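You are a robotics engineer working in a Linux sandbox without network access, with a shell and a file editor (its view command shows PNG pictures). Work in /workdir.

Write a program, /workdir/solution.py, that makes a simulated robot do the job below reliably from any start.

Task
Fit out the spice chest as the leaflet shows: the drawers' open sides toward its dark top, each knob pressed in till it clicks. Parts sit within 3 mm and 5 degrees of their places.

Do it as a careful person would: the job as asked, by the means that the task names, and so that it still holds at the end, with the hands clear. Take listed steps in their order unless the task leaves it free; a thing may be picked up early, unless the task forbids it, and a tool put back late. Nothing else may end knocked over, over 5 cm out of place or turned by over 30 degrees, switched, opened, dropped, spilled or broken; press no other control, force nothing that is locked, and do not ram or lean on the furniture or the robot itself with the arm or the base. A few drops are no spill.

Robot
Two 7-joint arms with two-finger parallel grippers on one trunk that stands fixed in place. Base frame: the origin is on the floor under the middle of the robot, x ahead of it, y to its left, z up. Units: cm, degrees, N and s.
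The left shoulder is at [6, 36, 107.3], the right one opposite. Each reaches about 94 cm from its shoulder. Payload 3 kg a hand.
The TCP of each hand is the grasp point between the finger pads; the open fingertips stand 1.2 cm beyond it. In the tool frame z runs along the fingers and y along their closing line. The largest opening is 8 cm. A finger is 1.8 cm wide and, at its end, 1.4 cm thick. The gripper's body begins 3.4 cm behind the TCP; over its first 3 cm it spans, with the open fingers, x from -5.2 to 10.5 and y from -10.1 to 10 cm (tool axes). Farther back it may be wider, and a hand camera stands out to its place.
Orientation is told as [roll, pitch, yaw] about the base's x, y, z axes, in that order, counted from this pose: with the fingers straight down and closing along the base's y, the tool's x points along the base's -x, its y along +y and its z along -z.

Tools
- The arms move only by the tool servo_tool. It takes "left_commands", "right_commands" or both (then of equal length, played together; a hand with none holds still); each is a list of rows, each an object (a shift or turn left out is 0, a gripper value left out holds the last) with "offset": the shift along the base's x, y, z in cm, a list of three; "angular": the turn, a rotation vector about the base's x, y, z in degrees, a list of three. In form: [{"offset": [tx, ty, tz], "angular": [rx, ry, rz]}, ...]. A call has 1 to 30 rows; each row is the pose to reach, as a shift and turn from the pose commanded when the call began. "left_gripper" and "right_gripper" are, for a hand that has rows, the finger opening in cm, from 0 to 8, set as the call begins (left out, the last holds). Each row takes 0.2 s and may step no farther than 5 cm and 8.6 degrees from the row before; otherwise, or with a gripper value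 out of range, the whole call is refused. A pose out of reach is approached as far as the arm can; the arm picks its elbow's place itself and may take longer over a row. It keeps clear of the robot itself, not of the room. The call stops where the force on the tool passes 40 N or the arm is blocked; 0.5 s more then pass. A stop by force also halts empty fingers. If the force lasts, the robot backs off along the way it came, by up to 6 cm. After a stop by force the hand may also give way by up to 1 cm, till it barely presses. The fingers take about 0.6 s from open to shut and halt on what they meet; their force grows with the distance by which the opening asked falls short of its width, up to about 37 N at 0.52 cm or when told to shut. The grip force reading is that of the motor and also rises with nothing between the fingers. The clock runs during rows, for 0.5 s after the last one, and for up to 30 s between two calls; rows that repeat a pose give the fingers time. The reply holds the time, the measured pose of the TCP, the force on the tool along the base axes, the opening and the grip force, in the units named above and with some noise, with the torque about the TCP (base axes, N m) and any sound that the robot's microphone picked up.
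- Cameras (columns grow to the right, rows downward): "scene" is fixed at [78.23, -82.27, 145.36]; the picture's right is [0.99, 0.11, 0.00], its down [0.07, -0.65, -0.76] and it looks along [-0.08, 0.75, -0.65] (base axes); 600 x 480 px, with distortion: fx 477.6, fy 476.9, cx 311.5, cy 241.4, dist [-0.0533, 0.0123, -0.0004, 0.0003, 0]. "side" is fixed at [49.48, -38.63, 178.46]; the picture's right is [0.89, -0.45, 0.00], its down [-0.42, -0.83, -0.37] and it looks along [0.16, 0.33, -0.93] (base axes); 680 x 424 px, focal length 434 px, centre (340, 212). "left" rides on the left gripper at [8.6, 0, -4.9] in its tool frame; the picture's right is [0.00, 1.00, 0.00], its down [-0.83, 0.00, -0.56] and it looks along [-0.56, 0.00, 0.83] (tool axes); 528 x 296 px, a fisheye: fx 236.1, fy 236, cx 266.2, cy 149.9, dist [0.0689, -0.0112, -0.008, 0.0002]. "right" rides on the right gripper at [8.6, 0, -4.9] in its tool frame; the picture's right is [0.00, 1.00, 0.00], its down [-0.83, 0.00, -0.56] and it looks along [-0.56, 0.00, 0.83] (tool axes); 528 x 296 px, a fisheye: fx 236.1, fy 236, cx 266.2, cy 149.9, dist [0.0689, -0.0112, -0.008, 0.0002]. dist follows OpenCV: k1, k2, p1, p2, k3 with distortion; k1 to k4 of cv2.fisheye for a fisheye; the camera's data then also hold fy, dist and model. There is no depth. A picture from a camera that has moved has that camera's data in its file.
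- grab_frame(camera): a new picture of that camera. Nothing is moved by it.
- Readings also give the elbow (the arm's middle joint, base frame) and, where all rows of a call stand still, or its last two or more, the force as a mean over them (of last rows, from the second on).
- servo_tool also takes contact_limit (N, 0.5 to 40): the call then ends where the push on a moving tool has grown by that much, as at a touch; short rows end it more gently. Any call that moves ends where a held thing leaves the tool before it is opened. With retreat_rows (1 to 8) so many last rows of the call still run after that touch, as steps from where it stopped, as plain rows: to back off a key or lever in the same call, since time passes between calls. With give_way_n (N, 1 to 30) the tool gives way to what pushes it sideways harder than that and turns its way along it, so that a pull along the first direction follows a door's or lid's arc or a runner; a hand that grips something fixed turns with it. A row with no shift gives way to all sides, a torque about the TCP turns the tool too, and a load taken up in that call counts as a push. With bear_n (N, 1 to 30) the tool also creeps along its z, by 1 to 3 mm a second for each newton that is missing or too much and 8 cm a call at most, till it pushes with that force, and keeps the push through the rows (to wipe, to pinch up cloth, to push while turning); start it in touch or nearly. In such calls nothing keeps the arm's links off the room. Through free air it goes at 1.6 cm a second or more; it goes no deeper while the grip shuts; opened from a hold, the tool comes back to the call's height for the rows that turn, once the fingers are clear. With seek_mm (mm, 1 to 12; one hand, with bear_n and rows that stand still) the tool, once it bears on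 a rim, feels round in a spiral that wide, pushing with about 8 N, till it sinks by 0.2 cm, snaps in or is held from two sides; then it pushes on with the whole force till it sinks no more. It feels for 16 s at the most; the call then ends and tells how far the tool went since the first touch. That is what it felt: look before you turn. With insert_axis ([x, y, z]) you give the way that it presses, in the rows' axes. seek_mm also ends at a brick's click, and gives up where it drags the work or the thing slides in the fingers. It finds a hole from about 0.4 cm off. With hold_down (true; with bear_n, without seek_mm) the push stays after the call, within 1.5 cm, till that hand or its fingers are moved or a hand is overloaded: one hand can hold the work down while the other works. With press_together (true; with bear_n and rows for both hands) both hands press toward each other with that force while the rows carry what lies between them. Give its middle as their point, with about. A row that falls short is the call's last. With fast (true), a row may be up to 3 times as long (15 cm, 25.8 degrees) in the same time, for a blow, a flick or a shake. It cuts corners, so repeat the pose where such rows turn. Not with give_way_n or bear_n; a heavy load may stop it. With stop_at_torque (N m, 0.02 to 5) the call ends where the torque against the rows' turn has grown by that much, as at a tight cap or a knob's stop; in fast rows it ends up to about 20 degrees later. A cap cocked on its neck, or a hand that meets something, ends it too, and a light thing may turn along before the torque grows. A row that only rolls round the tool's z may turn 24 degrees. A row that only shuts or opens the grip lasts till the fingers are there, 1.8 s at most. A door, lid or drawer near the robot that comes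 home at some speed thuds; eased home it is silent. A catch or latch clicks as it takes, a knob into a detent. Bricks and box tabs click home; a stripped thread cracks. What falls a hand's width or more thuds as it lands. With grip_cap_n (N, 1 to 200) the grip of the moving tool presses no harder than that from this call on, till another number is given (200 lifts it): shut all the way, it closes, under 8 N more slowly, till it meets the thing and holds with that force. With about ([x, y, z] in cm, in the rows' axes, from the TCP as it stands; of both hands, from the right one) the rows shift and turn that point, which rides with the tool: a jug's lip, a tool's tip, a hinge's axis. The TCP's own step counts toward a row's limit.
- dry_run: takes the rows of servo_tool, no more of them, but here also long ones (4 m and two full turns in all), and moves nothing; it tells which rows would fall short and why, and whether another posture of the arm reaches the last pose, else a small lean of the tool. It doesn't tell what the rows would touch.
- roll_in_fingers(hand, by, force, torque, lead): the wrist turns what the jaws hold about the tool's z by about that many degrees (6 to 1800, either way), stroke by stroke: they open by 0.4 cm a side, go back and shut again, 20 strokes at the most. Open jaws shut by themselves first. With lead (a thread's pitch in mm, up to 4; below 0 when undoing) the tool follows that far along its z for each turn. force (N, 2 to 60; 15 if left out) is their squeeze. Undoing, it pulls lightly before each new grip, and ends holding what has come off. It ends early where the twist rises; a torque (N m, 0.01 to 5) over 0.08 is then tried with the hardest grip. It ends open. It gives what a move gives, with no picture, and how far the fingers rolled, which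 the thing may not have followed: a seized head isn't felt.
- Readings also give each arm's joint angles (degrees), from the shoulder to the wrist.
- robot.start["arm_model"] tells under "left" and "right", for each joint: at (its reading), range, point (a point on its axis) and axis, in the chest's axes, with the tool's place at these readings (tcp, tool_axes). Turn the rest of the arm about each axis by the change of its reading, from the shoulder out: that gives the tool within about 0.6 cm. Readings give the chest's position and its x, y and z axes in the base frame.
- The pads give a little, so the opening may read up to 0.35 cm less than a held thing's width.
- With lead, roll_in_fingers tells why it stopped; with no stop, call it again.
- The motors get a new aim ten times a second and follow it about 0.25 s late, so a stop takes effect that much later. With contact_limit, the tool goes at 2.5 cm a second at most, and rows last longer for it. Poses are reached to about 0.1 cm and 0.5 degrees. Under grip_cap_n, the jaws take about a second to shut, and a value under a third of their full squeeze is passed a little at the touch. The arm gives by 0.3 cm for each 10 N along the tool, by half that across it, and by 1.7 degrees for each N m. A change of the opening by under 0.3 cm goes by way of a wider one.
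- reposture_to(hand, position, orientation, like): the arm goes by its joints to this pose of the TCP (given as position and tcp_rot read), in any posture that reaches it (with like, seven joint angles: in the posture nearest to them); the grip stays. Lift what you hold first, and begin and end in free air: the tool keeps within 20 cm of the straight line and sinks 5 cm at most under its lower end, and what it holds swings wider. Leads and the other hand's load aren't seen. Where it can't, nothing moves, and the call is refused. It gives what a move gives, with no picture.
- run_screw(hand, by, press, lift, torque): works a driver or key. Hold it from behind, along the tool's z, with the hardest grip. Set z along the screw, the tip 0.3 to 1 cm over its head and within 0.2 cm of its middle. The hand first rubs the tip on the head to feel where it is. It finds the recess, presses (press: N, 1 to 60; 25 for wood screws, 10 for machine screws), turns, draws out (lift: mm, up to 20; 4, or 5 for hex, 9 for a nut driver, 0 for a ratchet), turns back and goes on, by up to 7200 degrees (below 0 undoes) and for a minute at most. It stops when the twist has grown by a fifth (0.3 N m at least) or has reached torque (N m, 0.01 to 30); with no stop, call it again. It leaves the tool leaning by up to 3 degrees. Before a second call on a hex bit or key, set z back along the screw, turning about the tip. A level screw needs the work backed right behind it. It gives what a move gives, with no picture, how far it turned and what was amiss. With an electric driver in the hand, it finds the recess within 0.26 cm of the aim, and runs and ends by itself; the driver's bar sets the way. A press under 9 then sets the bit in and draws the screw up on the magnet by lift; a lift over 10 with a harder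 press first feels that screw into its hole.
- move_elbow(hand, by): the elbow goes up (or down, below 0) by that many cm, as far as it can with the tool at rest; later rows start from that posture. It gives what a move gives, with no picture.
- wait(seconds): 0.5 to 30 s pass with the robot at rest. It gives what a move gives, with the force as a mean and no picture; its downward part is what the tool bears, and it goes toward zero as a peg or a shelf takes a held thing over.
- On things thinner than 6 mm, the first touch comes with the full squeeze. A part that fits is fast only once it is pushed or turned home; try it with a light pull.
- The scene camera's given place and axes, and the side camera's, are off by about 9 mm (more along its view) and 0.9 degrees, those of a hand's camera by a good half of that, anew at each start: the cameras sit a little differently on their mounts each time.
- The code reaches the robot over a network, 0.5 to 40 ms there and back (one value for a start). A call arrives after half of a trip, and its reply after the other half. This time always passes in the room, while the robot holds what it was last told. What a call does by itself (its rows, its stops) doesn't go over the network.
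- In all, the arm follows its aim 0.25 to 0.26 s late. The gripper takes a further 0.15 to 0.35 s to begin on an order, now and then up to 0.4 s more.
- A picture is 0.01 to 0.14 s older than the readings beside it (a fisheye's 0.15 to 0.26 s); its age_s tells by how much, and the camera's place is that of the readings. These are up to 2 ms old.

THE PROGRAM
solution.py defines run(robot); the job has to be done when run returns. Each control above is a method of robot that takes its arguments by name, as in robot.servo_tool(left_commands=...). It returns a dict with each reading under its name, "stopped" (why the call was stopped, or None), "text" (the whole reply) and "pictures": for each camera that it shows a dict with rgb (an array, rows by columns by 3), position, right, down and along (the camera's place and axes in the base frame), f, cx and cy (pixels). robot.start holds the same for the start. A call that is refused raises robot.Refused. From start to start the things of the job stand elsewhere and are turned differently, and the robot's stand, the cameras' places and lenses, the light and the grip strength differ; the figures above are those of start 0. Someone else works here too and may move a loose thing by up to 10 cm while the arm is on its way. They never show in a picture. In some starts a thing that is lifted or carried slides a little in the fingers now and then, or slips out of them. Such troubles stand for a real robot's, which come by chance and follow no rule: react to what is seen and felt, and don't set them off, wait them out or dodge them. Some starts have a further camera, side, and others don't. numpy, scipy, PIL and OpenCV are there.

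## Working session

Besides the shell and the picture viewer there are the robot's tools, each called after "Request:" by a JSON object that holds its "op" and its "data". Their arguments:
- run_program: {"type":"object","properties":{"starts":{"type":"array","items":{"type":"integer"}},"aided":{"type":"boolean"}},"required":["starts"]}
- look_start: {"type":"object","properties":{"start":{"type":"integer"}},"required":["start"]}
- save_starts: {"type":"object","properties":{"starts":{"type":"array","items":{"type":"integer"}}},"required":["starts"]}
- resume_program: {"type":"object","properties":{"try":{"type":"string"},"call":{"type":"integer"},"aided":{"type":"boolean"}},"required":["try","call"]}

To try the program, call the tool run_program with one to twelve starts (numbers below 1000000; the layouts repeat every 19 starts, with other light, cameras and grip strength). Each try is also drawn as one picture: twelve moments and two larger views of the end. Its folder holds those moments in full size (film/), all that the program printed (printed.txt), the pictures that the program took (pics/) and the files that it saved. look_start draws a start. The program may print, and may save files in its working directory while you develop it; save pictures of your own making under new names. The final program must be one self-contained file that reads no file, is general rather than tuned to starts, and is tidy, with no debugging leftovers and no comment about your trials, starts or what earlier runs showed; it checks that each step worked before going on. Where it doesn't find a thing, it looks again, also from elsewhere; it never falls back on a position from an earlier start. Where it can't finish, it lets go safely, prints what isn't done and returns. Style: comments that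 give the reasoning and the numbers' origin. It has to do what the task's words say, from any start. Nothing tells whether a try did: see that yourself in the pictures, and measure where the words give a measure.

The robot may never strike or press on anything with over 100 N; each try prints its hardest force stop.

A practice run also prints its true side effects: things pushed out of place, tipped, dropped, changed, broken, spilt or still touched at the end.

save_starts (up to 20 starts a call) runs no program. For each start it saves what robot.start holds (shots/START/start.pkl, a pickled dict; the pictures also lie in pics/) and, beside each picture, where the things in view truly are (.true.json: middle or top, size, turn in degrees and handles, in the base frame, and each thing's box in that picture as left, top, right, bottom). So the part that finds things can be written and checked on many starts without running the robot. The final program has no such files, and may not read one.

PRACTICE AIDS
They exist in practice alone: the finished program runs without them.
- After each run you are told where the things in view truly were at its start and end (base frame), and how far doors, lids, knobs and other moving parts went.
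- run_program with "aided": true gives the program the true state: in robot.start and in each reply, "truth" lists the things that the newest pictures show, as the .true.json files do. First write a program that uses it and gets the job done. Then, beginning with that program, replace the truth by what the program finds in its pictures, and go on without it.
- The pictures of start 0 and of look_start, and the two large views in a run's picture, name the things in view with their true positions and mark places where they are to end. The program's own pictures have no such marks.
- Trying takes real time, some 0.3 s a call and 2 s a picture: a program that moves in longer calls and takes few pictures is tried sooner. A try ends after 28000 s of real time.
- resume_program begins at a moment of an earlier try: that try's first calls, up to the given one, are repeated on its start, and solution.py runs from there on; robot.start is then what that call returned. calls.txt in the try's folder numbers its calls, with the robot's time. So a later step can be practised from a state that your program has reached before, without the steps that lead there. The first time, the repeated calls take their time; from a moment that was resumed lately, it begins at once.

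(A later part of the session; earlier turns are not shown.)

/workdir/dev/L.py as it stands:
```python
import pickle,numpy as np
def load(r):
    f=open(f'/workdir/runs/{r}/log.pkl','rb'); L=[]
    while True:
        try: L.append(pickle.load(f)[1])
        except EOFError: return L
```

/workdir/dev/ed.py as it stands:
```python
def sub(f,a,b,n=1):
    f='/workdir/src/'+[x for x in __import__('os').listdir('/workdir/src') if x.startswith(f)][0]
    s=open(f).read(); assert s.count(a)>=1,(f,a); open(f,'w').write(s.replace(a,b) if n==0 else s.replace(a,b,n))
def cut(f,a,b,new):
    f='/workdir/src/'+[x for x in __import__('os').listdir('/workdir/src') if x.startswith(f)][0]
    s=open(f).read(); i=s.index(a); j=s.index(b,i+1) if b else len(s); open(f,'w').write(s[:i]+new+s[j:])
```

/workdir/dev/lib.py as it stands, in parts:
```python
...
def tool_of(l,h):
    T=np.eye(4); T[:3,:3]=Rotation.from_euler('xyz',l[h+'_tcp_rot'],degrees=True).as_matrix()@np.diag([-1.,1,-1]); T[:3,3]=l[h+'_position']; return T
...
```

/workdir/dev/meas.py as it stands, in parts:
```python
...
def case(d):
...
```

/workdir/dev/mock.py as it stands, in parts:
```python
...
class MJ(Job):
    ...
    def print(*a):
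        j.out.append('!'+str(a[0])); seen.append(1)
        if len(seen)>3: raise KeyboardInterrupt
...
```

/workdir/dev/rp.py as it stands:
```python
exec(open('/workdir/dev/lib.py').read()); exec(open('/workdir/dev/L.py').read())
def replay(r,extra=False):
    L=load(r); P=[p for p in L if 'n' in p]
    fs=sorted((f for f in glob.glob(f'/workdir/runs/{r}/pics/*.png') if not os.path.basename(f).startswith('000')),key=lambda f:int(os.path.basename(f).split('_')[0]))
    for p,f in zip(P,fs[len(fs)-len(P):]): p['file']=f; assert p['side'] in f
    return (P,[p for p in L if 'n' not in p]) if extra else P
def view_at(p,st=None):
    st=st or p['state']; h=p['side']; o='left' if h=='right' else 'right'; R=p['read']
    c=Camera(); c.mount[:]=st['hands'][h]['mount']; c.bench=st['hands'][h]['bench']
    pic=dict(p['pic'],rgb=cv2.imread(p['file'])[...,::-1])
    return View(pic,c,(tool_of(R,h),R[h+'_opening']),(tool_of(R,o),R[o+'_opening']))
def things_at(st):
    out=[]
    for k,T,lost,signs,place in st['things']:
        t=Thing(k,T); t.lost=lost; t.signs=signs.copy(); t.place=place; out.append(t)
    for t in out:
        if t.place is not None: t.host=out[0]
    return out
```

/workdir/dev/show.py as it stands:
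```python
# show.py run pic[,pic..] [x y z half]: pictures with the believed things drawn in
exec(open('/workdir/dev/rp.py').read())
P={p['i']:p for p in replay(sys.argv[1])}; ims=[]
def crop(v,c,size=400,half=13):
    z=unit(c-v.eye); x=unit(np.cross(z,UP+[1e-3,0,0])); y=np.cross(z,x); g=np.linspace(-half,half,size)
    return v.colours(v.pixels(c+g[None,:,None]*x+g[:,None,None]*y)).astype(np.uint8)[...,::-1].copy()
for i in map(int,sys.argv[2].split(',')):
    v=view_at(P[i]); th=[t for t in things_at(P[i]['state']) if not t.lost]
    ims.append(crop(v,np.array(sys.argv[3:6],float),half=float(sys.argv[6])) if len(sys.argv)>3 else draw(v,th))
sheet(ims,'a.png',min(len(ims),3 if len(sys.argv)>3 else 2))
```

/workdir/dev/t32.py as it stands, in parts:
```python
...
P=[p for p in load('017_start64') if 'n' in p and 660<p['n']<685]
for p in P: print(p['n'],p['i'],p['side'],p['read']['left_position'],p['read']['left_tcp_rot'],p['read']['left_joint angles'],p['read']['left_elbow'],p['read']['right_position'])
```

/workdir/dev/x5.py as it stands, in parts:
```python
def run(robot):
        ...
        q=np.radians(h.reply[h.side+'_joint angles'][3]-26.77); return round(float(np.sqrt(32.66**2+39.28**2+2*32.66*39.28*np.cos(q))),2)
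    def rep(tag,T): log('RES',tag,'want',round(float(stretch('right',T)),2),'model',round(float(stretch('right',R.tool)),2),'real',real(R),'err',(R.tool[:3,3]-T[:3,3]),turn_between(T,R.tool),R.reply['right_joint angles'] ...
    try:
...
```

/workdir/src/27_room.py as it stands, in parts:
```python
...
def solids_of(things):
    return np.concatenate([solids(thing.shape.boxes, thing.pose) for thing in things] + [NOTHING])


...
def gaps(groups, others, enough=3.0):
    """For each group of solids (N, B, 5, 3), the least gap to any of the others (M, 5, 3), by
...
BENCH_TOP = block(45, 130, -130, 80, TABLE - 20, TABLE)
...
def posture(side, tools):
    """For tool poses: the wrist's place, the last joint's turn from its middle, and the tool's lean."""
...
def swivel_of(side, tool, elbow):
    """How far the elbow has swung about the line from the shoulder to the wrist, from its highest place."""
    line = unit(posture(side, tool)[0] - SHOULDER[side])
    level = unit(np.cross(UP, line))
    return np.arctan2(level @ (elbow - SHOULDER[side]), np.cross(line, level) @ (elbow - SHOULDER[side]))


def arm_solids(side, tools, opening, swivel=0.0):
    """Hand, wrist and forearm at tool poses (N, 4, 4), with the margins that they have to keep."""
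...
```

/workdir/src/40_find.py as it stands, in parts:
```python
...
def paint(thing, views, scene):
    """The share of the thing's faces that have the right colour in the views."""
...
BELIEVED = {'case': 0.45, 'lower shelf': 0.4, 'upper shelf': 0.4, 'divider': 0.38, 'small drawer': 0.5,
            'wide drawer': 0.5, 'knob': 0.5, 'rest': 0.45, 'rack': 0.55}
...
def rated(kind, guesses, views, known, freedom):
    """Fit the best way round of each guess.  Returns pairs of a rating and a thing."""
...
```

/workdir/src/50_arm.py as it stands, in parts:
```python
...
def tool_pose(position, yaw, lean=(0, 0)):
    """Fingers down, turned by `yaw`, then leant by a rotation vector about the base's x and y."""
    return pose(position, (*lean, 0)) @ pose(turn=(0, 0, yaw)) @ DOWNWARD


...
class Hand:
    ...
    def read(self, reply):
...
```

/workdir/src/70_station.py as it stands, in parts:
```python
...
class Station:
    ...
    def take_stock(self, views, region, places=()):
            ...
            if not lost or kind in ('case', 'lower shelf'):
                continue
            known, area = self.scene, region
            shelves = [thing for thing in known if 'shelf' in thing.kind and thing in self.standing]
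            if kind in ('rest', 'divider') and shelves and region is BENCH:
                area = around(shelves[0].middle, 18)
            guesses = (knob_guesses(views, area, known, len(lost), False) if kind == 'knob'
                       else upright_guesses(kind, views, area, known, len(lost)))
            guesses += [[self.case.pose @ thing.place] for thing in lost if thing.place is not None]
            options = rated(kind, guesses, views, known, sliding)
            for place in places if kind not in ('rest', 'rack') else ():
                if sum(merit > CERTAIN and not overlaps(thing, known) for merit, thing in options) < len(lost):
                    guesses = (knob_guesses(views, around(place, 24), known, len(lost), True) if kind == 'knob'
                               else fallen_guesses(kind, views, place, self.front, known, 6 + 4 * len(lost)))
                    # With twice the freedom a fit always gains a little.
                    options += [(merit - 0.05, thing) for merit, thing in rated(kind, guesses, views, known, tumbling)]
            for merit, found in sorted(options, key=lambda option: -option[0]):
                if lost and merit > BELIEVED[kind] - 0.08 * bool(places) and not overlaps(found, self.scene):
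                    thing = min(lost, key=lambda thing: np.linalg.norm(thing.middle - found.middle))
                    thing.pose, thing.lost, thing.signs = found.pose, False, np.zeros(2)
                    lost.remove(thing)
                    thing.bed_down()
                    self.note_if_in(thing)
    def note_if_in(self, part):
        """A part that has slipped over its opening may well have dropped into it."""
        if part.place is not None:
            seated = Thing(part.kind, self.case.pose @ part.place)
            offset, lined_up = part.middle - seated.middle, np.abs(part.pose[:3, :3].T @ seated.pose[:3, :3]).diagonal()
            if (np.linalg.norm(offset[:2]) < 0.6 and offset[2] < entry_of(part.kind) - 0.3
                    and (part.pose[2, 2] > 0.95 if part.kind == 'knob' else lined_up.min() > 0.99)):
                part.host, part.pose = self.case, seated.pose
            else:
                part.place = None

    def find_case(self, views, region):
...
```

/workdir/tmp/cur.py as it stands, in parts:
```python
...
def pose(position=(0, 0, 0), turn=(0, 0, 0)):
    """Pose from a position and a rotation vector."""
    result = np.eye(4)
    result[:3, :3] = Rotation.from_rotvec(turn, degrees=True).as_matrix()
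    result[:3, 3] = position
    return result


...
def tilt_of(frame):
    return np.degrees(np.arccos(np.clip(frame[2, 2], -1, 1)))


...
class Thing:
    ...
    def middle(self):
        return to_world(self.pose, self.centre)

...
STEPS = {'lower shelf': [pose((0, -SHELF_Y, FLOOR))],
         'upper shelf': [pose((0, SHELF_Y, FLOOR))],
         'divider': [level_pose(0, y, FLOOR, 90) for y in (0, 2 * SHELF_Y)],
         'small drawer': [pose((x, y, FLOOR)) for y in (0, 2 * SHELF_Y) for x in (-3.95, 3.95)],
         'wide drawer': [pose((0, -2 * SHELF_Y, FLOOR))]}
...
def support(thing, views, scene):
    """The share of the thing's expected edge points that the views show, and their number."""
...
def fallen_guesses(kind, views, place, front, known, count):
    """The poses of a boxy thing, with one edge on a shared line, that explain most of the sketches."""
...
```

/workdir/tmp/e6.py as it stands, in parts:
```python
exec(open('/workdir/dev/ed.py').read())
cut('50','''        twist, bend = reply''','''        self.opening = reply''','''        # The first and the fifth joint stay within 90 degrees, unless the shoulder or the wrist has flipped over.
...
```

View /workdir/runs/025_start95/film.png

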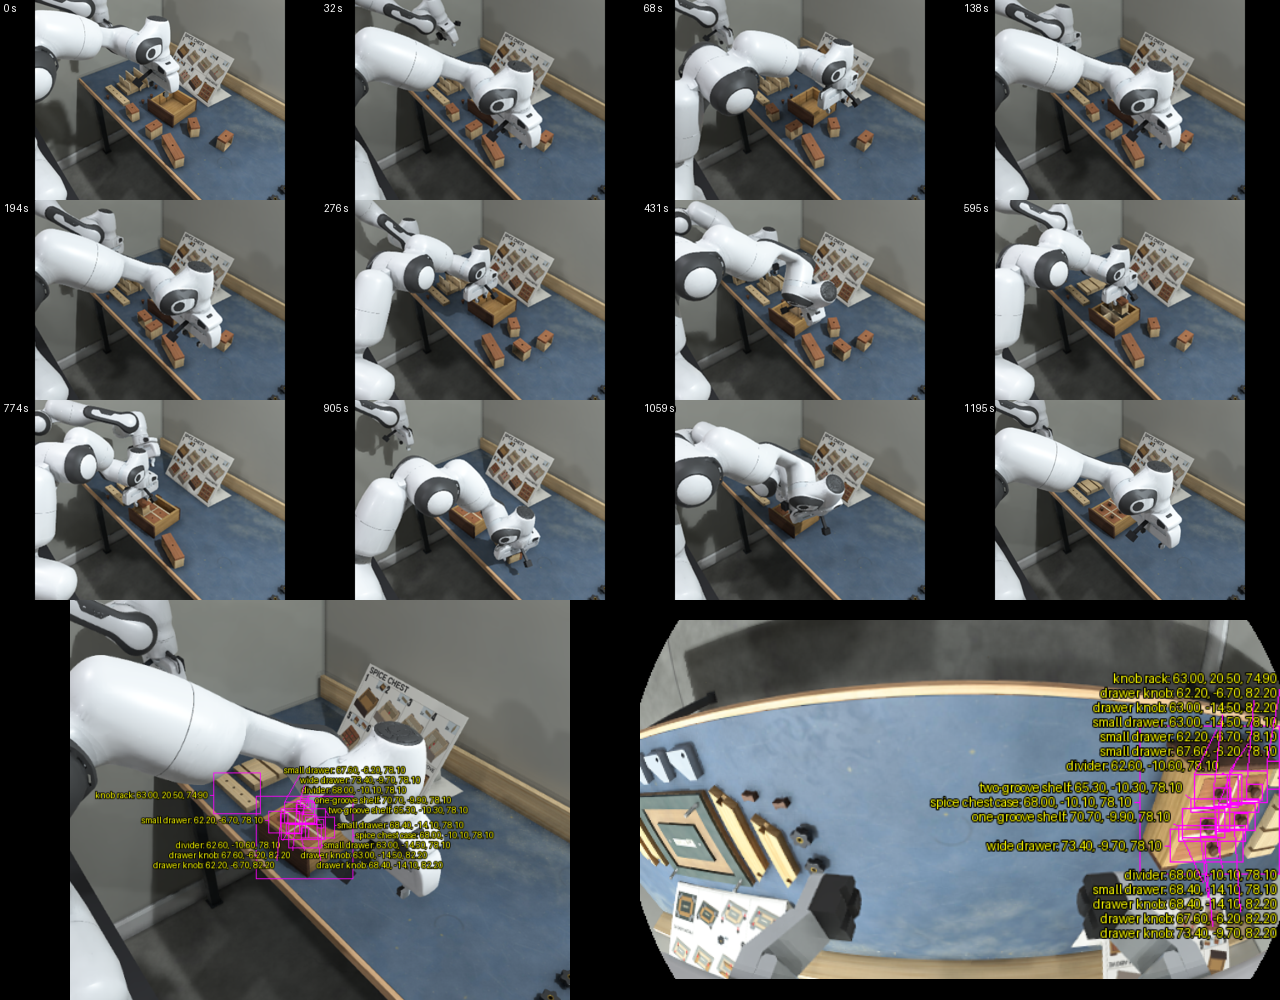

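```bash
cd /workdir && sed -n 596,660p runs/025_start95/log.txt | sed 's/  */ /g; s/\[ /[/g' | cut -c1-210
```

```text
#531 794.8 r n4 [59.54 -33.95 82.98] [-0.1 0.1 73.4] F [-0.2 0.6 0.1] o 6.03 
#533 797.8 r n7 {'t_limit': 5} [59.5 -33.87 80.36] [-0.1 0.1 73.4] F [0.1 -0.2 0.1] o 6.03 
#535 pic 95 right
<< confirm wide drawer@[59.5 -33.9 77.6] = 0.77 moved [-0.01 -0.03] -0.0
#536 800.6 r n1 {'gripper': 0.0} [59.5 -33.86 80.39] [-0.1 0.1 73.4] F [-0.2 1. -0.5] o 4.47 
#537 802.1 r n5 [59.47 -33.91 82.86] [-0.1 0.1 73.4] F [0.6 -0.2 -0.7] o 4.47 
>> insert right [0. -5.4 0.58]
#538 804.2 r n12 [64.06 -25.56 91.95] [0.4 0.3 80.9] F [-0.1 1.7 -0.7] o 0.0 ['stopped in row 8 (right hand): the held thing left the tool; the commanded pose is now the measured one']
!! MISHAP insert the wide drawer slipped out of the fingers [60.57 -31.91 77.46]
>> review [60.57 -31.91 77.46]
#539 807.8 r n15 {'gripper': 8.0} [58.66 -25.89 97.64] [1.3 2.6 -27.1] F [0.3 0.3 -0.5] o 8.01 
#540 809.3 r n5 [56.92 -26. 99.48] [0. 4. -60.4] F [0.1 0.4 0.4] o 8.01 
#542 pic 96 right
#543 814.0 r n15 {'gripper': 8.0} [55.05 -36.52 99.35] [-0.3 4. 39.9] F [-0.6 0.2 0.4] o 8.01 
#545 pic 97 right
<< confirm case@[67.9 -10.1 78.1] = 0.86 moved [0. 0.01] 0.0
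#546 817.4 r n7 {'gripper': 8.0} [53.28 -31.91 99.28] [0. 4. 0.] F [0.1 -0.5 1.3] o 8.01 
#548 pic 98 right
#549 822.1 r n15 {'gripper': 8.0} [59.68 -28.31 99.15] [-2. 7.2 104.4] F [0.3 0. -0.1] o 8.01 
#550 825.2 r n13 [65.18 -25.23 99.02] [14.5 7.3 -164.7] F [-0.6 0.7 -0.1] o 8.01 
#552 pic 99 right
#553 829.3 r n12 {'gripper': 8.0} [64.19 -38.22 99.33] [-0.2 3.8 120. ] F [0.5 0.4 0.6] o 8.01 
#555 pic 100 right
<< confirm case@[67.9 -10.1 78.1] = 0.91 moved [0.01 -0. ] -0.1
STOCK c(67.9,-10.1,95) r(63.0,20.5,90) r(76.4,23.2,90) k(85.4,34.2,5) k(57.3,21.3,2) k(85.5,11.9,-13) k(77.6,6.0,-16) k(70.8,5.1,-15)
>> advance wide drawer
#556 834.8 l n9 [68.31 17.41 98.95] [-2.8 -24.4 -105.2] F [0. 0.4 -0.5] o 7.94 
#557 837.1 l n9 [61.52 28.67 101.08] [-10. -4.9 -47.6] F [-0.1 0. 0.3] o 7.94 
#558 839.1 l n7 [56.3 37.47 102.84] [-0.7 0.2 -3. ] F [0.4 0.9 -0.6] o 7.94 
#559 839.8 l n1 [55.99 38.01 102.97] [0. -0.3 0. ] F [0.4 -0.9 0.3] o 7.94 
#560 843.4 r n15 {'gripper': 0.0} [72.45 -12.35 90.81] [-0.3 -0.4 11.2] F [0.2 -0.3 1. ] o 0.01 
#561 844.4 r n0 {'by': 20} [72.47 -12.34 90.75] [-0.3 -0.4 11.4] F [0.1 -0.9 0.1] o 0.01 ['right hand out of reach, approached as far as the arm can: row 1']
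#562 845.3 r n2 [73.3 -9.67 89.82] [0. 0.1 -0.3] F [0.2 0.6 -0.5] o 0.01 
#563 846.3 r n0 {'by': 20} [73.32 -9.67 89.85] [0. 0. -0.1] F [0. 0. -0.2] o 0.01 ['right hand out of reach, approached as far as the arm can: row 1']
#564 847.1 r n1 {'gripper': 0.0} [73.32 -9.66 89.85] [0.1 0. -0.1] F [-0.3 0.7 0. ] o 0.01 
#565 847.8 r n1 [73.32 -9.66 89.85] [0. 0. -0.1] F [0.1 0. 1.1] o 0.01 
#566 852.4 r n20 {'t_limit': 6} [73.39 -9.66 83.18] [0.1 0. -0.1] F [0.4 0.5 0.4] o 0.01 
#567 855.1 r n11 {'t_limit': 8} [73.38 -9.59 82.07] [0.1 0. -0.1] F [0.3 0. -0.5] o 0.01 
#568 855.8 r n1 [73.34 -9.68 86.03] [0. 0. -0.1] F [0.2 -0.2 -0.1] o 0.01 
!! MISHAP press the wide drawer is not felt at home [73.34 -9.63 78.18]
>> review [73.34 -9.63 78.18]
#569 857.8 r n7 {'gripper': 8.0} [67.81 -4.96 99.3 ] [0. 3.8 -40.2] F [0.6 0.1 0.2] o 8.0 
#570 858.7 r n0 {'by': 20} [67.8 -4.95 99.33] [0. 3.8 -40.1] F [0.2 0.2 0.6] o 8.0 ['right hand out of reach, approached as far as the arm can: row 1']
#572 pic 101 right
#573 863.4 r n15 {'gripper': 8.0} [69.72 -15.96 99.36] [0.2 3.9 60. ] F [0.7 -0.4 -0.5] o 8.0 
#575 pic 102 right
<< confirm case@[67.9 -10.1 78.1] = 0.89 moved [-0.01 0.03] 0.0
<< confirm knob@[77.6 6.1 75.5] = 0.79 moved [-0. 0.04] 0.0
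<< confirm knob@[70.8 5.1 75.5] = 0.68 moved [0.04 0.05] 0.1
#576 867.3 r n9 {'gripper': 8.0} [66.11 -9.64 99.34] [0.1 4. -0.1] F [-0.4 0.8 0.5] o 8.0 
#578 pic 103 right
#579 872.0 r n15 {'gripper': 8.0} [72.42 -6.03 99.21] [-2. 7.4 104.6] F [-0.3 -0.1 0.8] o 8.0 
#580 875.1 r n13 [77.89 -2.91 99.04] [14.7 7.4 -164.6] F [0. -0.1 0.9] o 8.0 
#582 pic 104 right
#583 878.8 r n10 {'gripper': 8.0} [78.87 -14.38 99.37] [0. 4.1 140.1] F [0.2 0. -0.8] o 8.0 
#585 pic 105 right
<< confirm case@[68. -10.1 78.1] = 0.91 moved [0.02 0.01] 0.0
<< confirm knob@[77.6 6.1 75.5] = 0.85 moved [0.01 0. ] 0.1
<< confirm knob@[70.8 5.1 75.5] = 0.81 moved [-0.01 0.02] -0.0
STOCK c(68.0,-10.1,95) wd(67.0,-35.9,76,t89)[0. 6.] r(63.0,20.5,90) r(76.4,23.2,90) k(85.4,34.2,5) k(57.3,21.3,2) k(85.5,11.9,-13) k(77.6,6.1,-15) k(70.8,5.1,-14)
>> advance wide drawer
>> hand_over wide drawer@[67. -35.9 76.3]
>> grasp right wide drawer@[67. -35.9 76.3] cost 10.9 w 6.8 at [65.38 -42.35 77.92] [7. -2. 76.]
#586 898.6 r n11 {'gripper': 8.0} [65.44 -42.32 84.95] [0.1 -7.6 76. ] F [-0.1 -0.5 0.7] o 8.0 
#588 pic 106 right
```

```bash
cd /workdir && cat src/45_fallen.py; cat dev/mock3.py | head -50
```

```text
# ---------------------------------------------------------------------------------------------
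# Finding a part that has fallen and may lean any way: straight edges that no known thing explains
# are matched between views, and the part's outline is swung round each of them.
# ---------------------------------------------------------------------------------------------
class Sketch:
    """The unexplained straight edges of a view, redrawn without distortion round a place."""

    FOCAL, HALF = 280.0, 270  # pixels; about as fine as the picture, and 44 degrees to each side

    def __init__(self, view, place, known):
        ahead = unit(place - view.eye)
        self.eye, self.axes = view.eye, frame_of(view.eye, unit(np.cross(ahead, [1, 0, 0])), ahead)[:3, :3]
        grid = np.dstack(np.meshgrid(*[np.arange(2 * self.HALF + 1)] * 2))
        tint = view.tints(view.pixels(self.eye + self.rays(grid)))
        ends = [cv2.createLineSegmentDetector().detect(np.clip(128 + 90 * image, 0, 255).astype(np.uint8))[0]
                for image in (tint[..., :2].mean(axis=2), tint[..., 0] - tint[..., 2])]
        ends = np.vstack([found.reshape(-1, 2, 2) for found in ends if found is not None] + [np.empty((0, 2, 2))])
        ends = ends[np.linalg.norm(ends[:, 1] - ends[:, 0], axis=1) > 9]
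        outlines = [np.empty((0, 2, 3))]
        for thing in known:
            points, tangents = thing.shape.edges(to_local(thing.pose, view.eye))
            shows = ~view.hidden(to_world(thing.pose, points), [other for other in known if other is not thing])
            outlines.append(to_world(thing.pose, points[shows, None] + tangents[shows, None] * [[-0.35], [0.35]]))
        self.draw(self.pixels(np.vstack(outlines)))
        along = ends[:, :1] + np.linspace(0.1, 0.9, 7)[:, None] * (ends[:, 1:] - ends[:, :1])
        heading = unit(ends[:, 1:] - ends[:, :1])
        wood = np.max([self.sample(woodiness(tint), along + side * heading[..., ::-1] * [1, -1]) for side in (-2, 2)], axis=0)
        points = (self.eye + 25 * self.rays(along)).reshape(-1, 3)
        new = view.covers(points, view.pixels(points)).reshape(wood.shape) * wood * (self.match(along, heading) < 0.4)
        self.ends = ends[new.mean(axis=1) > 0.35]
        self.draw(self.ends)

    def rays(self, pixels):
        return np.concatenate([(pixels - self.HALF) / self.FOCAL, np.ones(pixels.shape[:-1] + (1,))], axis=-1) @ self.axes.T

    def pixels(self, points):
        local = (points - self.eye) @ self.axes
        return self.HALF + self.FOCAL * local[..., :2] / np.maximum(local[..., 2:], 1)

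    def sample(self, field, pixels):
        index = np.clip(np.rint(pixels), 0, 2 * self.HALF).astype(np.int32)
        return field[index[..., 1], index[..., 0]]

    def draw(self, segments):
        """Keep the segments as a blurred field of twice their directions."""
        field = np.zeros((2 * self.HALF + 1,) * 2 + (2,), np.float32)
        for start, end in np.clip(segments, -9999, 9999):
            doubled = (unit(end - start) @ [1, 1j]) ** 2
            cv2.line(field, *[tuple(map(int, np.rint(point))) for point in (start, end)], (doubled.real, doubled.imag))
        field = 5.5 * cv2.GaussianBlur(field, (0, 0), 2).view(np.complex64)[..., 0]
        self.field = np.pad((field / np.maximum(np.abs(field), 1))[1:-1, 1:-1], 1)

    def match(self, pixels, headings):
        """How well edges with these places and directions agree with the drawn ones, from 0 to 1."""
        doubled = (headings[..., 0] - 1j * headings[..., 1]) ** 2
        found = self.sample(self.field, pixels) * doubled / (np.abs(doubled) + 1e-12)
        return np.maximum(found.real - np.abs(found.imag), 0)

    def agreement(self, points, directions):
        pixels = self.pixels(points)
        return self.match(pixels, self.pixels(points + 0.1 * directions) - pixels)


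def shared_lines(sketches, space, count):
    """The ends of the lines, within a box, that most sketches show."""
    lines = [np.empty((0, 2, 3))]
    for first, second in itertools.combinations(sketches, 2):
        rays = [sketch.rays(sketch.ends) for sketch in (first, second)]
        normals = [unit(np.cross(ray[:, 0], ray[:, 1])) for ray in rays]
        one, two = np.nonzero(np.abs(normals[0] @ normals[1].T) < 0.98)

        def pierce(eye, ray, origin, normal):
            return eye + ray * ((normal @ (origin - eye))[:, None] / np.einsum('nij,nj->ni', ray, normal))[..., None]

        ends = np.hstack([pierce(first.eye, rays[0][one], second.eye, normals[1][two]),
                          pierce(second.eye, rays[1][two], first.eye, normals[0][one])])
        along = np.einsum('nij,nj->ni', ends, unit(ends[:, 1] - ends[:, 0]))
        overlap = np.minimum(along[:, 1], along[:, 2:].max(axis=1)) - np.maximum(along[:, 0], along[:, 2:].min(axis=1))
        ends = np.take_along_axis(ends, np.argsort(along, axis=1)[:, 1:3, None], axis=1)
        lines.append(ends[(overlap > 1.2) & (overlap < 17) & (depth_in(space[None], ends.mean(axis=1))[:, 0] > 0)])
    lines = np.vstack(lines)
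    spans = lines[:, 1:] - lines[:, :1]
    points = lines[:, :1] + np.linspace(0.05, 0.95, 8)[:, None] * spans
    votes = sum((sketch.agreement(points, unit(spans)).mean(axis=1) for sketch in sketches), np.zeros(len(lines)))
    merits = (votes - 1.5) * np.sqrt(np.linalg.norm(spans[:, 0], axis=1))  # any pair gives two votes
    found = []
    while len(found) < count and merits.max(initial=0) > 0:
        start, end = lines[merits.argmax()]
        found.append((start, end))
        merits[np.linalg.norm(np.cross(lines - start, unit(end - start)), axis=2).max(axis=1) < 0.3] = 0
    return found


def fallen_guesses(kind, views, place, front, known, count):
    """The poses of a boxy thing, with one edge on a shared line, that explain most of the sketches."""
    place = np.r_[place[:2], TABLE + 4]
    views = [view for view in views_of(place, views) if view.pose[:3, 2] @ unit(place - view.eye) > 0.7]
    thing, sketches = Thing(kind, np.eye(4)), [Sketch(view, place, known) for view in views[:7]]
    points, directions = [], []
    for axis, signs in itertools.product(range(3), itertools.product((-1, 1), repeat=2)):
        shares = np.linspace(-1, 1, 2 * int(thing.half[axis] / 0.9) + 1)[1::2]
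        points += [np.insert(np.array(signs, float), axis, share) * thing.half for share in shares]
        directions += [np.eye(3)[axis]] * len(shares)
    points, directions = np.array(points), np.array(directions)
    normals = np.sign(points) * (1 - directions)  # of the two faces that meet at each point
    rolls = np.array([pose(turn=(angle, 0, 0)) for angle in range(0, 360, 6)])
    trials = []
    space = box(front + 0.8, 96, *BENCH[:, 1], TABLE - 0.5, TABLE + 17)  # clear of the bench's edge and the leaflet
    for start, end in shared_lines(sketches, space, 30):
        length, along = np.linalg.norm(end - start), unit(end - start)
        across = unit(np.cross(along, np.eye(3)[np.abs(along).argmin()]))
        line = frame_of((start + end) / 2, across, np.cross(along, across))
        for order in itertools.permutations(range(3)):
            half, turn = thing.half[list(order)], np.eye(4)
            turn[:3, :3] = np.eye(3)[list(order)] * np.linalg.det(np.eye(3)[list(order)])
            slack = half[0] - length / 2 + 0.5
            if slack < 0 or half[0] < 1:
                continue
            frames = np.vstack([line @ rolls @ pose((shift, *half[1:])) @ turn for shift in np.arange(-slack, slack + 0.2, 0.4)])
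            frames = frames[frames[:, 2, 3] - np.abs(frames[:, 2, :3]) @ thing.half > TABLE - 0.5]
            axes = frames[:, :3, :3].transpose(0, 2, 1)
            world, score = points @ axes + frames[:, None, :3, 3], np.zeros(len(frames))
            for sketch in sketches:
                eye = np.einsum('nij,nj->ni', axes, sketch.eye - frames[:, :3, 3])
                shows = (normals * (eye[:, None] - points) > 0).any(axis=2)
                score += ((sketch.agreement(world, directions @ axes) - 0.15) * shows).sum(axis=1)
            trials += [(score[k], frames[k]) for k in np.argsort(-score)[:5]]
    guesses = []
    for _, frame in sorted(trials, key=lambda trial: -trial[0]):
        guess = Thing(kind, frame @ pose(-thing.centre))
        if not overlaps(guess, known) and all(cKDTree(other.corners).query(guess.corners)[0].max() > 0.7 for other in guesses):
            guesses.append(guess)
        if len(guesses) == count:
            break
    return [[guess.pose] + [guess.pose @ thing.half_turn(0)] * ('drawer' in kind) for guess in guesses]
# recover from states taken from real logs: mock3.py run:pic ...
__name__='x'; exec(open('/workdir/dev/mock.py').read()); exec(open('/workdir/dev/L.py').read())
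import builtins
def from_state(st,k=0):
    r=Mock(k); j=MJ(r); j.robot=r; j.out=[]; j.front,j.walls,j.drawn=st['front'],walls_at(st['walls'][1,3,1]-st['walls'][1,4,1]),st['drawn'].copy()
    for t,(kind,T,lost,signs,place) in zip(j.things,st['things']):
        t.pose,t.lost,t.place=T.copy(),False,place; t.host=j.case if place is not None else None; t.home=place is not None
    for h in j.hands: j.park(h)
    return j
def go(j,name,t=None):
    global print
    t0=time.time(); seen=[]; t=t or [t for t in j.standing if not t.upright][0]; j.dropped=t
    st=f'{name} {short(t)} {t.middle.round()} up{t.pose[2,:3].round(1)}'.replace('  ',' ')
    def print(*a):
        j.out.append('!'+str(a[0])[9:40]); seen.append(1)
        if len(seen)>2: raise KeyboardInterrupt
    def press(h,p):
        p.home=True
        if p is t: raise KeyboardInterrupt
    j.press=press
    try: j.work()
    except KeyboardInterrupt: pass
    builtins.print('OK' if t.home else 'FAIL',st,f'cpu{time.time()-t0:.0f}',' '.join(j.out),sorted(set(j.robot.notes))[::3] or '',flush=True)
if sys.argv[1:] and ':' in sys.argv[1]:
  for a in sys.argv[1:]:
    run,i=a.split(':'); go(from_state([p for p in load(run) if p.get('i')==int(i)][0]['state']),a)
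```

```bash
cd /workdir && cat > tmp/g.py <<'E'
exec(open('/workdir/dev/rp.py').read())
P={p['i']:p for p in replay('025_start95')}; st=P[100]['state']; th=things_at(st)
V=[view_at(P[i],st) for i in range(96,101)]
known=[t for t in th if not t.lost]; case=th[0]; place=np.array([60.57,-31.91,77.46])
print([t.kind for t in th if t.lost])
seat=case.pose@STEPS['wide drawer'][0]
for m,t in rated('wide drawer',[[seat]],V,known,sliding): print('seat',m,support(t,V,known),paint(t,V,known),t.middle)
for m,t in sorted(rated('wide drawer',fallen_guesses('wide drawer',V,place,st['front'],known,10),V,known,tumbling),key=lambda o:-o[0])[:4]: print('fallen',m,support(t,V,known),paint(t,V,known),t.middle,tilt_of(t.pose))
E
python3 tmp/g.py; python3 dev/show.py 025_start95 96,97,98,99,100 66 -26 77 22
```

```text
['wide drawer']
seat 0.8735320359735765 (np.float32(0.9331933), 402) 0.9890614827473958 [73.371 -9.588 78.181]
fallen 0.8347344693673239 (np.float32(0.8321132), 1290) 0.9665879696463617 [ 67.006 -35.905  76.167] 90.43893359090295
fallen 0.8254156129546902 (np.float32(0.8220726), 1293) 0.966681512657571 [ 66.997 -35.896  76.178] 90.37508195316263
fallen 0.8214500112164369 (np.float32(0.81955075), 1294) 0.9664691427479619 [ 66.997 -35.898  76.177] 90.36060901190743
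fallen 0.818982449507776 (np.float32(0.82317233), 1295) 0.9659771758001208 [ 66.995 -35.9    76.179] 90.35682135522657
```

View /workdir/tmp/a.png

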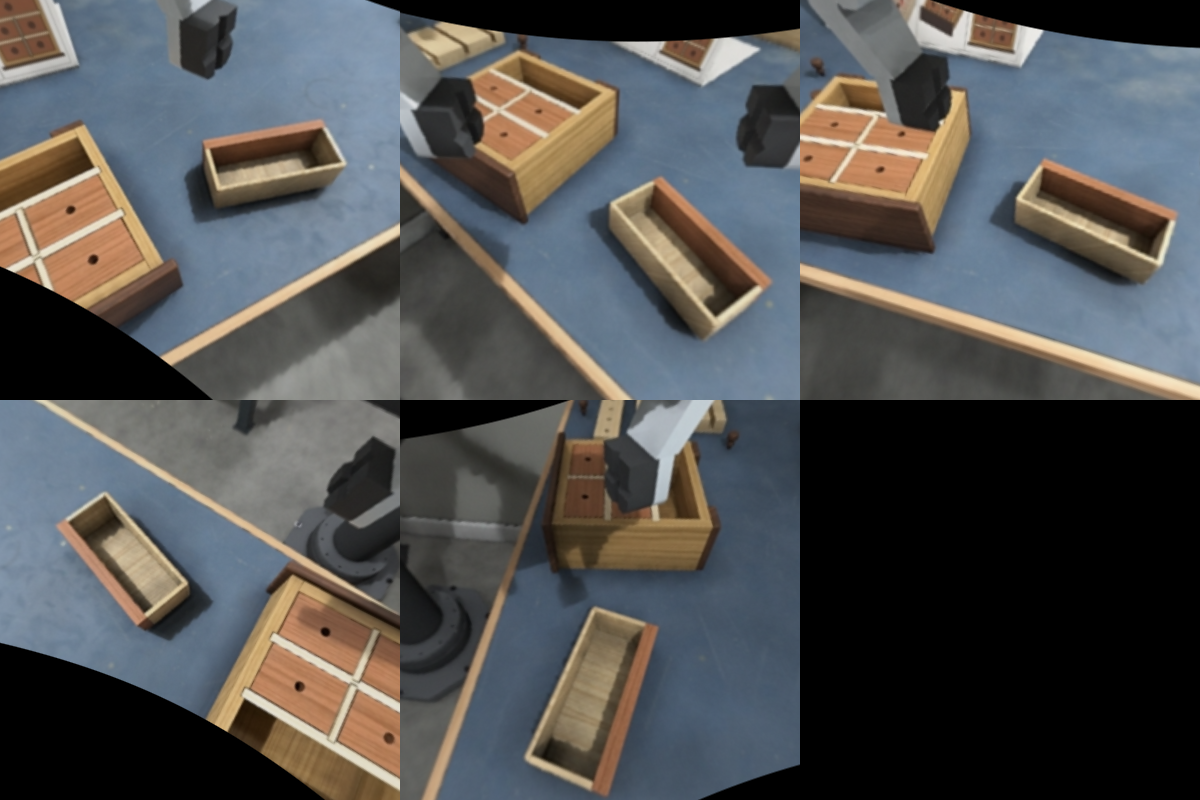

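```bash
cd /workdir && cat > tmp/e.py <<'E'
exec(open('/workdir/dev/ed.py').read())
sub('70','''            guesses += [[self.case.pose @ thing.place] for thing in lost if thing.place is not None]
            options = rated(kind, guesses, views, known, sliding)
''','''            options = rated(kind, guesses, views, known, sliding)
            # An empty slot has a drawer's outline too, so any good sighting elsewhere comes before it.
            seats = [[self.case.pose @ thing.place] for thing in lost if thing.place is not None]
            options += [(min(merit, BELIEVED[kind] + 0.1) if 'drawer' in kind else merit, thing)
                        for merit, thing in rated(kind, seats, views, known, sliding)]
''')
sub('70','''                part.host, part.pose = self.case, seated.pose
            else:
                part.place = None
''','''                part.host, part.pose = self.case, seated.pose
''')
E
python3 tmp/e.py; sed -n 62,84p runs/025_start95/log.txt | sed 's/  */ /g; s/\[ /[/g' | cut -c1-230; echo; sed -n 399,445p runs/025_start89/log.txt | sed 's/  */ /g; s/\[ /[/g' | cut -c1-230
```

```text
STOCK c(80.1,-10.1,95) wd(59.5,-33.9,74)[-5. 0.] sd(59.9,-1.0,84)[-6. 0.] sd(60.9,-18.3,2)[-2. 8.] sd(77.2,-29.2,60)[0. 6.] sd(82.4,-45.0,-172)[-8. 0.] r(63.0,20.5,90) ls(82.4,23.2,-90)[-8. 0.] us(76.4,23.2,90)[3. 6.] r(76.4,23.1,
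>> advance lower shelf
>> grasp right small drawer@[59.9 -1. 77.6] cost 1.4 w 4.5 at [59.94 -1. 80.4 ] [-0. 0. 84.]
#79 138.3 l n15 [61.07 22.49 99.02] [-3.5 1.2 -71.3] F [0.2 -1. -0.3] o 8.0 
#80 140.9 l n10 [56.04 38. 102.97] [0.1 0. 0. ] F [-0.8 0.1 -0.1] o 8.0 
#81 144.8 r n13 {'gripper': 6.0} [59.87 -1. 87.43] [0.2 0. 83.8] F [0.3 -0.6 -0.1] o 5.99 
#83 pic 17 right
<< confirm small drawer@[59.9 -1. 77.6] = 0.85 moved [-0.01 0.02] -0.0
#84 147.5 r n4 [59.91 -1.01 83.03] [0.2 0. 83.8] F [0.3 -0.2 0. ] o 5.99 
#86 150.4 r n7 {'t_limit': 5} [59.88 -0.96 80.4 ] [0. 0.2 84.2] F [-0.1 -0.1 0.3] o 5.99 
#88 pic 18 right
<< confirm small drawer@[59.9 -1. 77.6] = 0.01 moved [0. 0.] 0.0
#89 153.5 r n3 [59.94 -0.9 85.45] [0. 0.3 84.2] F [-0.2 -0.7 0.1] o 5.99 
!! MISHAP grasp the fingers did not get the small drawer [59.93 -0.99 77.6 ]
>> review [59.93 -0.99 77.6 ]
#90 156.7 r n13 [53.93 -49.95 102.96] [0.3 0.1 0.1] F [-0.7 0.1 0. ] o 5.99 
#91 158.1 l n4 {'gripper': 8.0} [56.95 27.88 101.89] [0.9 0.7 -25.5] F [0.1 -0.3 0.3] o 8.0 
#92 160.1 l n7 [58.6 7.68 99.5 ] [0.1 4. -76.6] F [0.2 -0.3 -0.3] o 8.0 
#93 160.8 l n1 [58.73 6.24 99.26] [0.1 3.9 -80.2] F [-0.2 -0.1 0.3] o 8.0 
#95 pic 19 left
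#96 165.5 l n15 {'gripper': 8.0} [54.81 -4.53 99.37] [-0.4 3.2 28.7] F [0.8 0.6 -0.5] o 8.0 
#97 166.7 l n0 {'by': 20} [54.8 -4.52 99.37] [-0.4 3.2 28.5] F [0.7 0.8 -0.7] o 8.0 ['left hand out of reach, approached as far as the arm can: row 1']
#98 167.6 l n2 [54.43 -5.65 99.39] [-0.1 3.9 40.1] F [0.6 -0.6 0.8] o 8.0 

>> hand_over small drawer@[84.3 -27.3 76.3]
<< hand_over = False moved [0. 0.] 0.0
>> grasp right small drawer@[84.3 -27.3 76.3] cost 15.4 w 6.8 at [80.22 -27.23 76.71] [-1. -52. 179.]
#365 562.6 r n9 {'gripper': 8.0} [80.27 -27.37 83.83] [-0.2 52.6 179. ] F [-0.1 -0.2 0.7] o 7.99 
#366 563.6 r n0 {'by': 20} [80.32 -27.33 83.68] [0. 52.6 179. ] F [0.6 -0.1 -0.2] o 7.99 ['right hand out of reach, approached as far as the arm can: row 1']
#368 pic 69 right
<< confirm small drawer@[84.2 -27.3 76.3] = 0.53 moved [-0.13 0. ] 0.0
#369 566.0 r n4 [80.33 -27.22 81.27] [0. 52.7 179. ] F [-0.2 -0.1 -0.7] o 7.99 ['the right forearm leant on something, up to 22 N', 'stopped in row 4 (right hand): the arm was blocked (forearm on something outside); the commanded 
#371 567.8 r n1 [80.66 -27.1 81.56] [-0.5 53.4 178.6] F [-0.6 0.9 0.9] o 7.99 ['the right forearm leant on something, up to 40 N', 'stopped in row 1 (right hand): the arm was blocked (forearm on something outside); the commanded p
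#373 569.7 r n1 [80.93 -27.03 81.82] [-0.8 54.1 178.3] F [0.2 -0.1 0.3] o 7.99 ['the right forearm leant on something, up to 40 N', 'stopped in row 1 (right hand): the arm was blocked (forearm on something outside); the commanded 
#374 570.8 r n13 {'t_limit': 5} [81.2 -26.88 82.21] [-1.5 55.1 177.8] F [-1.7 0.5 0. ] o 7.99 ['the right forearm leant on something, up to 57 N', 'stopped in row 4 (right hand): the arm was blocked (forearm on something outside);
#376 pic 70 right
<< confirm small drawer@[84.2 -27.3 76.3] = 0.47 moved [-0.01 0.01] 0.1
#377 573.0 r n3 [81.05 -26.97 86.89] [-1.1 54.6 178. ] F [1. 0.2 -1.2] o 7.99 ['the right forearm leant on something, up to 6 N']
!! MISHAP grasp the fingers did not get the small drawer [84.21 -27.3 76.26]
>> review [84.21 -27.3 76.26]
#378 576.6 r n15 {'gripper': 8.0} [80.89 -24.57 91.62] [-32.1 -4. 86.5] F [-0.2 0.2 0. ] o 7.99 
#379 577.6 r n0 {'by': 20} [80.88 -24.65 91.64] [-32.2 -3.9 86.6] F [-0.1 0.5 1.3] o 7.99 ['right hand out of reach, approached as far as the arm can: row 1']
#380 581.1 r n15 [80.56 -22.27 96.61] [4.4 -9.3 -11.9] F [0.7 -0.6 -0.2] o 7.99 
#381 582.7 r n0 {'by': 20} [80.57 -22.28 96.62] [4.8 -9. -11.8] F [-0.3 -0.2 -0.5] o 7.99 ['right hand out of reach, approached as far as the arm can: row 1']
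#382 584.8 r n8 [80.37 -21. 99.1 ] [0.2 3.7 -60.1] F [1. -0.4 0.6] o 7.99 
#383 585.6 r n0 {'by': 20} [80.37 -21.01 99.1 ] [0.3 3.6 -59.9] F [0.2 -0.4 -0.2] o 7.99 ['right hand out of reach, approached as far as the arm can: row 1']
#385 pic 71 right
#386 590.2 r n15 {'gripper': 8.0} [78.78 -31.88 99.2 ] [-0.3 4.1 40.2] F [0.3 0.5 -0.1] o 7.99 
#388 pic 72 right
<< confirm wide drawer@[63. -30. 77.6] = 0.81 moved [0.89 -0.02] 0.0
<< confirm small drawer@[92.3 -34.5 77.6] = 0.93 moved [0. 0.] 0.1
<< confirm small drawer@[79.2 -41.6 77.6] = 0.93 moved [-0.02 0.02] 0.4
<< confirm small drawer@[84.3 -27.3 76.3] = 0.82 moved [0.13 -0.01] 0.1
STOCK c(70.5,-6.0,90) wd(63.0,-30.0,-90)[-4. 8.] sd(92.3,-34.5,-161)[-18. 0.] sd(79.2,-41.6,-90)[-11. 4.] sd(84.3,-27.3,-1,t90)[0. 21.] r(63.0,25.4,90) r(78.4,24.5,93) k(84.3,37.0,4) k(56.6,28.4,-21) k(60.5,12.0,16) k(76.8,8.7,-7)
>> advance small drawer
>> hand_over small drawer@[84.3 -27.3 76.3]
<< hand_over = False moved [0. 0.] 0.0
>> grasp right small drawer@[84.3 -27.3 76.3] cost 15.0 w 6.8 at [80.97 -27.26 77.17] [-1. -37. 179.]
#389 601.2 r n15 {'gripper': 8.0} [80.19 -29.03 89.76] [-17.3 14.5 125.4] F [0. -0.6 0. ] o 7.99 
#390 603.5 r n9 [80.96 -27.25 84.19] [0.1 37.8 179.2] F [-0.1 -1.1 -0.2] o 7.99 
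#392 pic 73 right
<< confirm small drawer@[84.3 -27.3 76.3] = 0.53 moved [-0.07 0.02] 0.1
#393 606.0 r n4 [80.98 -27.32 79.74] [0. 37.8 179. ] F [-0.7 -1.2 0.5] o 7.99 
#395 608.9 r n7 {'t_limit': 5} [81.05 -27.25 77.19] [0.2 37.3 179.2] F [0.1 0.7 -1.1] o 7.99 
#397 pic 74 right
<< confirm small drawer@[84.2 -27.3 76.3] = 0.54 moved [-0.03 -0.01] -0.2
#398 611.6 r n1 {'gripper': 0.0} [81.03 -27.25 77.18] [0.2 37.3 179.2] F [-0.1 -0.3 0.1] o 6.94 
#399 613.1 r n5 [80.96 -27.3 79.67] [0.2 37.3 179.2] F [0.4 -0.3 -0.2] o 6.94 
>> put_down right [67.6 -48. 77.57]
#400 616.8 r n15 [71.96 -38.47 92.09] [-32.2 -8. 134.5] F [0.5 0.2 0. ] o 6.94 
#401 618.4 r n0 {'by': 20} [72.02 -38.52 91.99] [-31.9 -7.8 134.6] F [0.1 0.3 -0.3] o 6.94 ['right hand out of reach, approached as far as the arm can: row 1']
```

```bash
cd /workdir && grep -c "leant\|blocked" runs/0{14,17,20,24,25}_start*/log.txt | grep -v ":0"; grep -h "leant\|blocked" runs/0{20,24,25}_start*/log.txt | sed 's/  */ /g; s/\[ /[/g' | cut -c1-200 | head -20; ls dev; grep -n "^3[67][0-9]\b" runs/025_start89/calls.txt | head -5 | cut -c1-300
```

```text
runs/014_start0/log.txt:2
runs/014_start14/log.txt:2
runs/014_start7/log.txt:2
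runs/017_start57/log.txt:2
runs/017_start64/log.txt:6
runs/025_start89/log.txt:5
#369 566.0 r n4 [80.33 -27.22 81.27] [0. 52.7 179. ] F [-0.2 -0.1 -0.7] o 7.99 ['the right forearm leant on something, up to 22 N', 'stopped in row 4 (right hand): the arm was blocked (forearm on some
#371 567.8 r n1 [80.66 -27.1 81.56] [-0.5 53.4 178.6] F [-0.6 0.9 0.9] o 7.99 ['the right forearm leant on something, up to 40 N', 'stopped in row 1 (right hand): the arm was blocked (forearm on somet
#373 569.7 r n1 [80.93 -27.03 81.82] [-0.8 54.1 178.3] F [0.2 -0.1 0.3] o 7.99 ['the right forearm leant on something, up to 40 N', 'stopped in row 1 (right hand): the arm was blocked (forearm on some
#374 570.8 r n13 {'t_limit': 5} [81.2 -26.88 82.21] [-1.5 55.1 177.8] F [-1.7 0.5 0. ] o 7.99 ['the right forearm leant on something, up to 57 N', 'stopped in row 4 (right hand): the arm was blocked (
#377 573.0 r n3 [81.05 -26.97 86.89] [-1.1 54.6 178. ] F [1. 0.2 -1.2] o 7.99 ['the right forearm leant on something, up to 6 N']
L.py
base.py
cam0.py
col.py
dbg.py
dims.py
drops0.pkl
drops1.pkl
e2.py
e3.py
e4.py
ed.py
edges.pkl
ev.sh
faces.py
grab.py
inj.py
layouts.pkl
lg.sh
lib.py
m1.py
m1b.py
meas.py
mock.py
mock.sh
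mock2.py
mock3.py
mounts.pkl
plotl.py
rp.py
show.py
t1.py
t10.py
t11.py
t12.py
t13.py
t14.py
t15.py
t16.py
t17.py
t18.py
t19.py
t2.py
t20.py
t21.py
t22.py
t23.py
t24.py
t25.py
t26.py
t27.py
t3.py
t30.py
t31.py
t32.py
t33.py
t4.py
t5.py
t6.py
t7.py
t8.py
t9.py
v1.py
v2.py
x1.py
x2.py
x3.py
x4.py
x5.py
x6.py
x7.py
xlib.py
360:360 542.1 s grab_frame
361:361 544.5 s servo_tool
362:362 545.3 s move_elbow
363:363 546.3 s wait
364:364 546.3 s grab_frame
```

```bash
cd /workdir && cat > tmp/h.py <<'E'
exec(open('/workdir/dev/rp.py').read())
P={p['i']:p for p in replay('025_start89')}
for i in (69,70):
    p=P[i]; R=p['read']; th=things_at(p['state']); T=tool_of(R,'right')
    print(i,R['right_position'],R['right_tcp_rot'],R['right_joint angles'],R['right_elbow'],'swivel',np.degrees(swivel_of('right',T,np.array(R['right_elbow']))),'wrist',posture('right',T))
    for sw in (0,swivel_of('right',T,np.array(R['right_elbow']))):
        A=arm_solids('right',T[None],8.0,sw)[0]
        for t in th:
            g=gaps(A[:,None],solids_of([t]),6.)
            if g.min()<6 and t.middle[0]<75: print('  ',round(np.degrees(sw)),t.kind,t.middle,g[[0,1,2,3,4,5,-4,-3,-2,-1]])
        print('   bench',gaps(A[:,None],BENCH_TOP,12.)[[0,1,2,3,4,5,-4,-3,-2,-1]])
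    pl=pose([80.22,-27.23,76.71])@T@pose(); 
T=tool_pose((80.22,-27.23,76.71),179,(-1,-52)); A=arm_solids('right',T[None],8.0)[0]
for t in th:
    g=gaps(A[:,None],solids_of([t]),6.)
    if g.min()<6: print('plan',t.kind,t.middle,g[[0,1,2,3,4,5,-4,-3,-2,-1]])
print(A[-4:,3],posture('right',T))
E
python3 tmp/h.py; ls runs/025_start89/film
```

```text
69 [80.31, -27.32, 83.69] [0.0, 52.6, 179.0] [23.6, 52.6, -18.8, 105.0, 2.0, -26.8, -162.2] [34.24, -26.66, 120.28] swivel 14.960056904572852 wrist (array([ 58.695, -29.406,  89.551]), np.float64(118.74937683986332), np.float64(52.59999999999999))
   0 case [70.513 -5.962 78.075] [1.878 2.287 6.    6.    6.    6.    6.    6.    6.    6.   ]
   0 wide drawer [ 62.093 -30.015  77.6  ] [6.    6.    6.    6.    6.    5.855 6.    6.    6.    6.   ]
   0 lower shelf [73.228 -5.98  78.08 ] [3.307 2.71  6.    6.    6.    6.    6.    6.    6.    6.   ]
   0 upper shelf [67.828 -5.945 78.08 ] [6.    5.587 6.    6.    6.    6.    6.    6.    6.    6.   ]
   bench [ 9.447  9.867  7.531 12.    12.    11.137 12.    12.    12.    12.   ]
   15 case [70.513 -5.962 78.075] [1.878 2.287 6.    6.    6.    6.    6.    6.    6.    6.   ]
   15 wide drawer [ 62.093 -30.015  77.6  ] [6.    6.    6.    6.    6.    5.855 6.    6.    6.    6.   ]
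   15 lower shelf [73.228 -5.98  78.08 ] [3.307 2.71  6.    6.    6.    6.    6.    6.    6.    6.   ]
   15 upper shelf [67.828 -5.945 78.08 ] [6.    5.587 6.    6.    6.    6.    6.    6.    6.    6.   ]
   bench [ 9.447  9.867  7.531 12.    12.    11.137 12.    12.    12.    12.   ]
70 [81.17, -26.87, 82.1] [-1.3, 54.8, 177.9] [23.1, 56.8, -17.9, 101.1, 4.5, -29.3, -163.1] [35.22, -26.41, 117.89] swivel 16.06203097252079 wrist (array([ 59.397, -29.34 ,  87.175]), np.float64(116.46290868350843), np.float64(54.81040247987062))
   0 case [70.513 -5.962 78.075] [1.39  1.37  6.    6.    6.    5.593 6.    6.    6.    6.   ]
   0 wide drawer [ 62.093 -30.015  77.6  ] [6.    6.    6.    6.    6.    4.557 6.    6.    6.    4.624]
   0 lower shelf [73.228 -5.98  78.08 ] [2.472 2.22  6.    6.    6.    6.    6.    6.    6.    6.   ]
   0 upper shelf [67.828 -5.945 78.08 ] [6.    4.584 6.    6.    6.    6.    6.    6.    6.    6.   ]
   bench [ 7.566  7.901  5.658 12.    12.     9.022 12.    12.    12.    11.624]
   16 case [70.513 -5.962 78.075] [1.39  1.37  6.    6.    6.    5.593 6.    6.    6.    6.   ]
   16 wide drawer [ 62.093 -30.015  77.6  ] [6.    6.    6.    6.    6.    4.557 6.    6.    6.    5.943]
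   16 lower shelf [73.228 -5.98  78.08 ] [2.472 2.22  6.    6.    6.    6.    6.    6.    6.    6.   ]
   16 upper shelf [67.828 -5.945 78.08 ] [6.    4.584 6.    6.    6.    6.    6.    6.    6.    6.   ]
   bench [ 7.566  7.901  5.658 12.    12.     9.022 12.    12.    12.    12.   ]
plan case [70.513 -5.962 78.075] [1.731 1.674 6.    6.    6.    5.574 6.    6.    6.    6.   ]
plan wide drawer [ 62.093 -30.015  77.6  ] [6.    4.82  5.475 6.    6.    0.416 6.    2.733 6.    0.091]
plan small drawer [ 79.241 -41.591  77.6  ] [0.212 0.219 6.    6.    6.    5.113 6.    6.    6.    6.   ]
plan small drawer [ 84.218 -27.309  76.26 ] [2.227 4.227 4.489 4.628 4.827 6.    6.    6.    6.    6.   ]
plan lower shelf [73.228 -5.98  78.08 ] [2.581 2.559 6.    6.    6.    6.    6.    6.    6.    6.   ]
plan upper shelf [67.828 -5.945 78.08 ] [6.    2.524 6.    6.    6.    6.    6.    6.    6.    6.   ]
[[ 47.806 -35.045 115.492]
 [ 58.874 -37.986  98.896]
 [ 43.599 -31.768 124.444]
 [ 64.872 -29.751  93.191]] (array([ 58.738, -29.705,  82.9  ]), np.float64(115.94283468780884), np.float64(52.009614495783374))
00_0s.png
01_34s.png
02_69s.png
03_141s.png
04_201s.png
05_283s.png
06_351s.png
07_492s.png
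08_706s.png
09_874s.png
10_1023s.png
11_1154s.png
```

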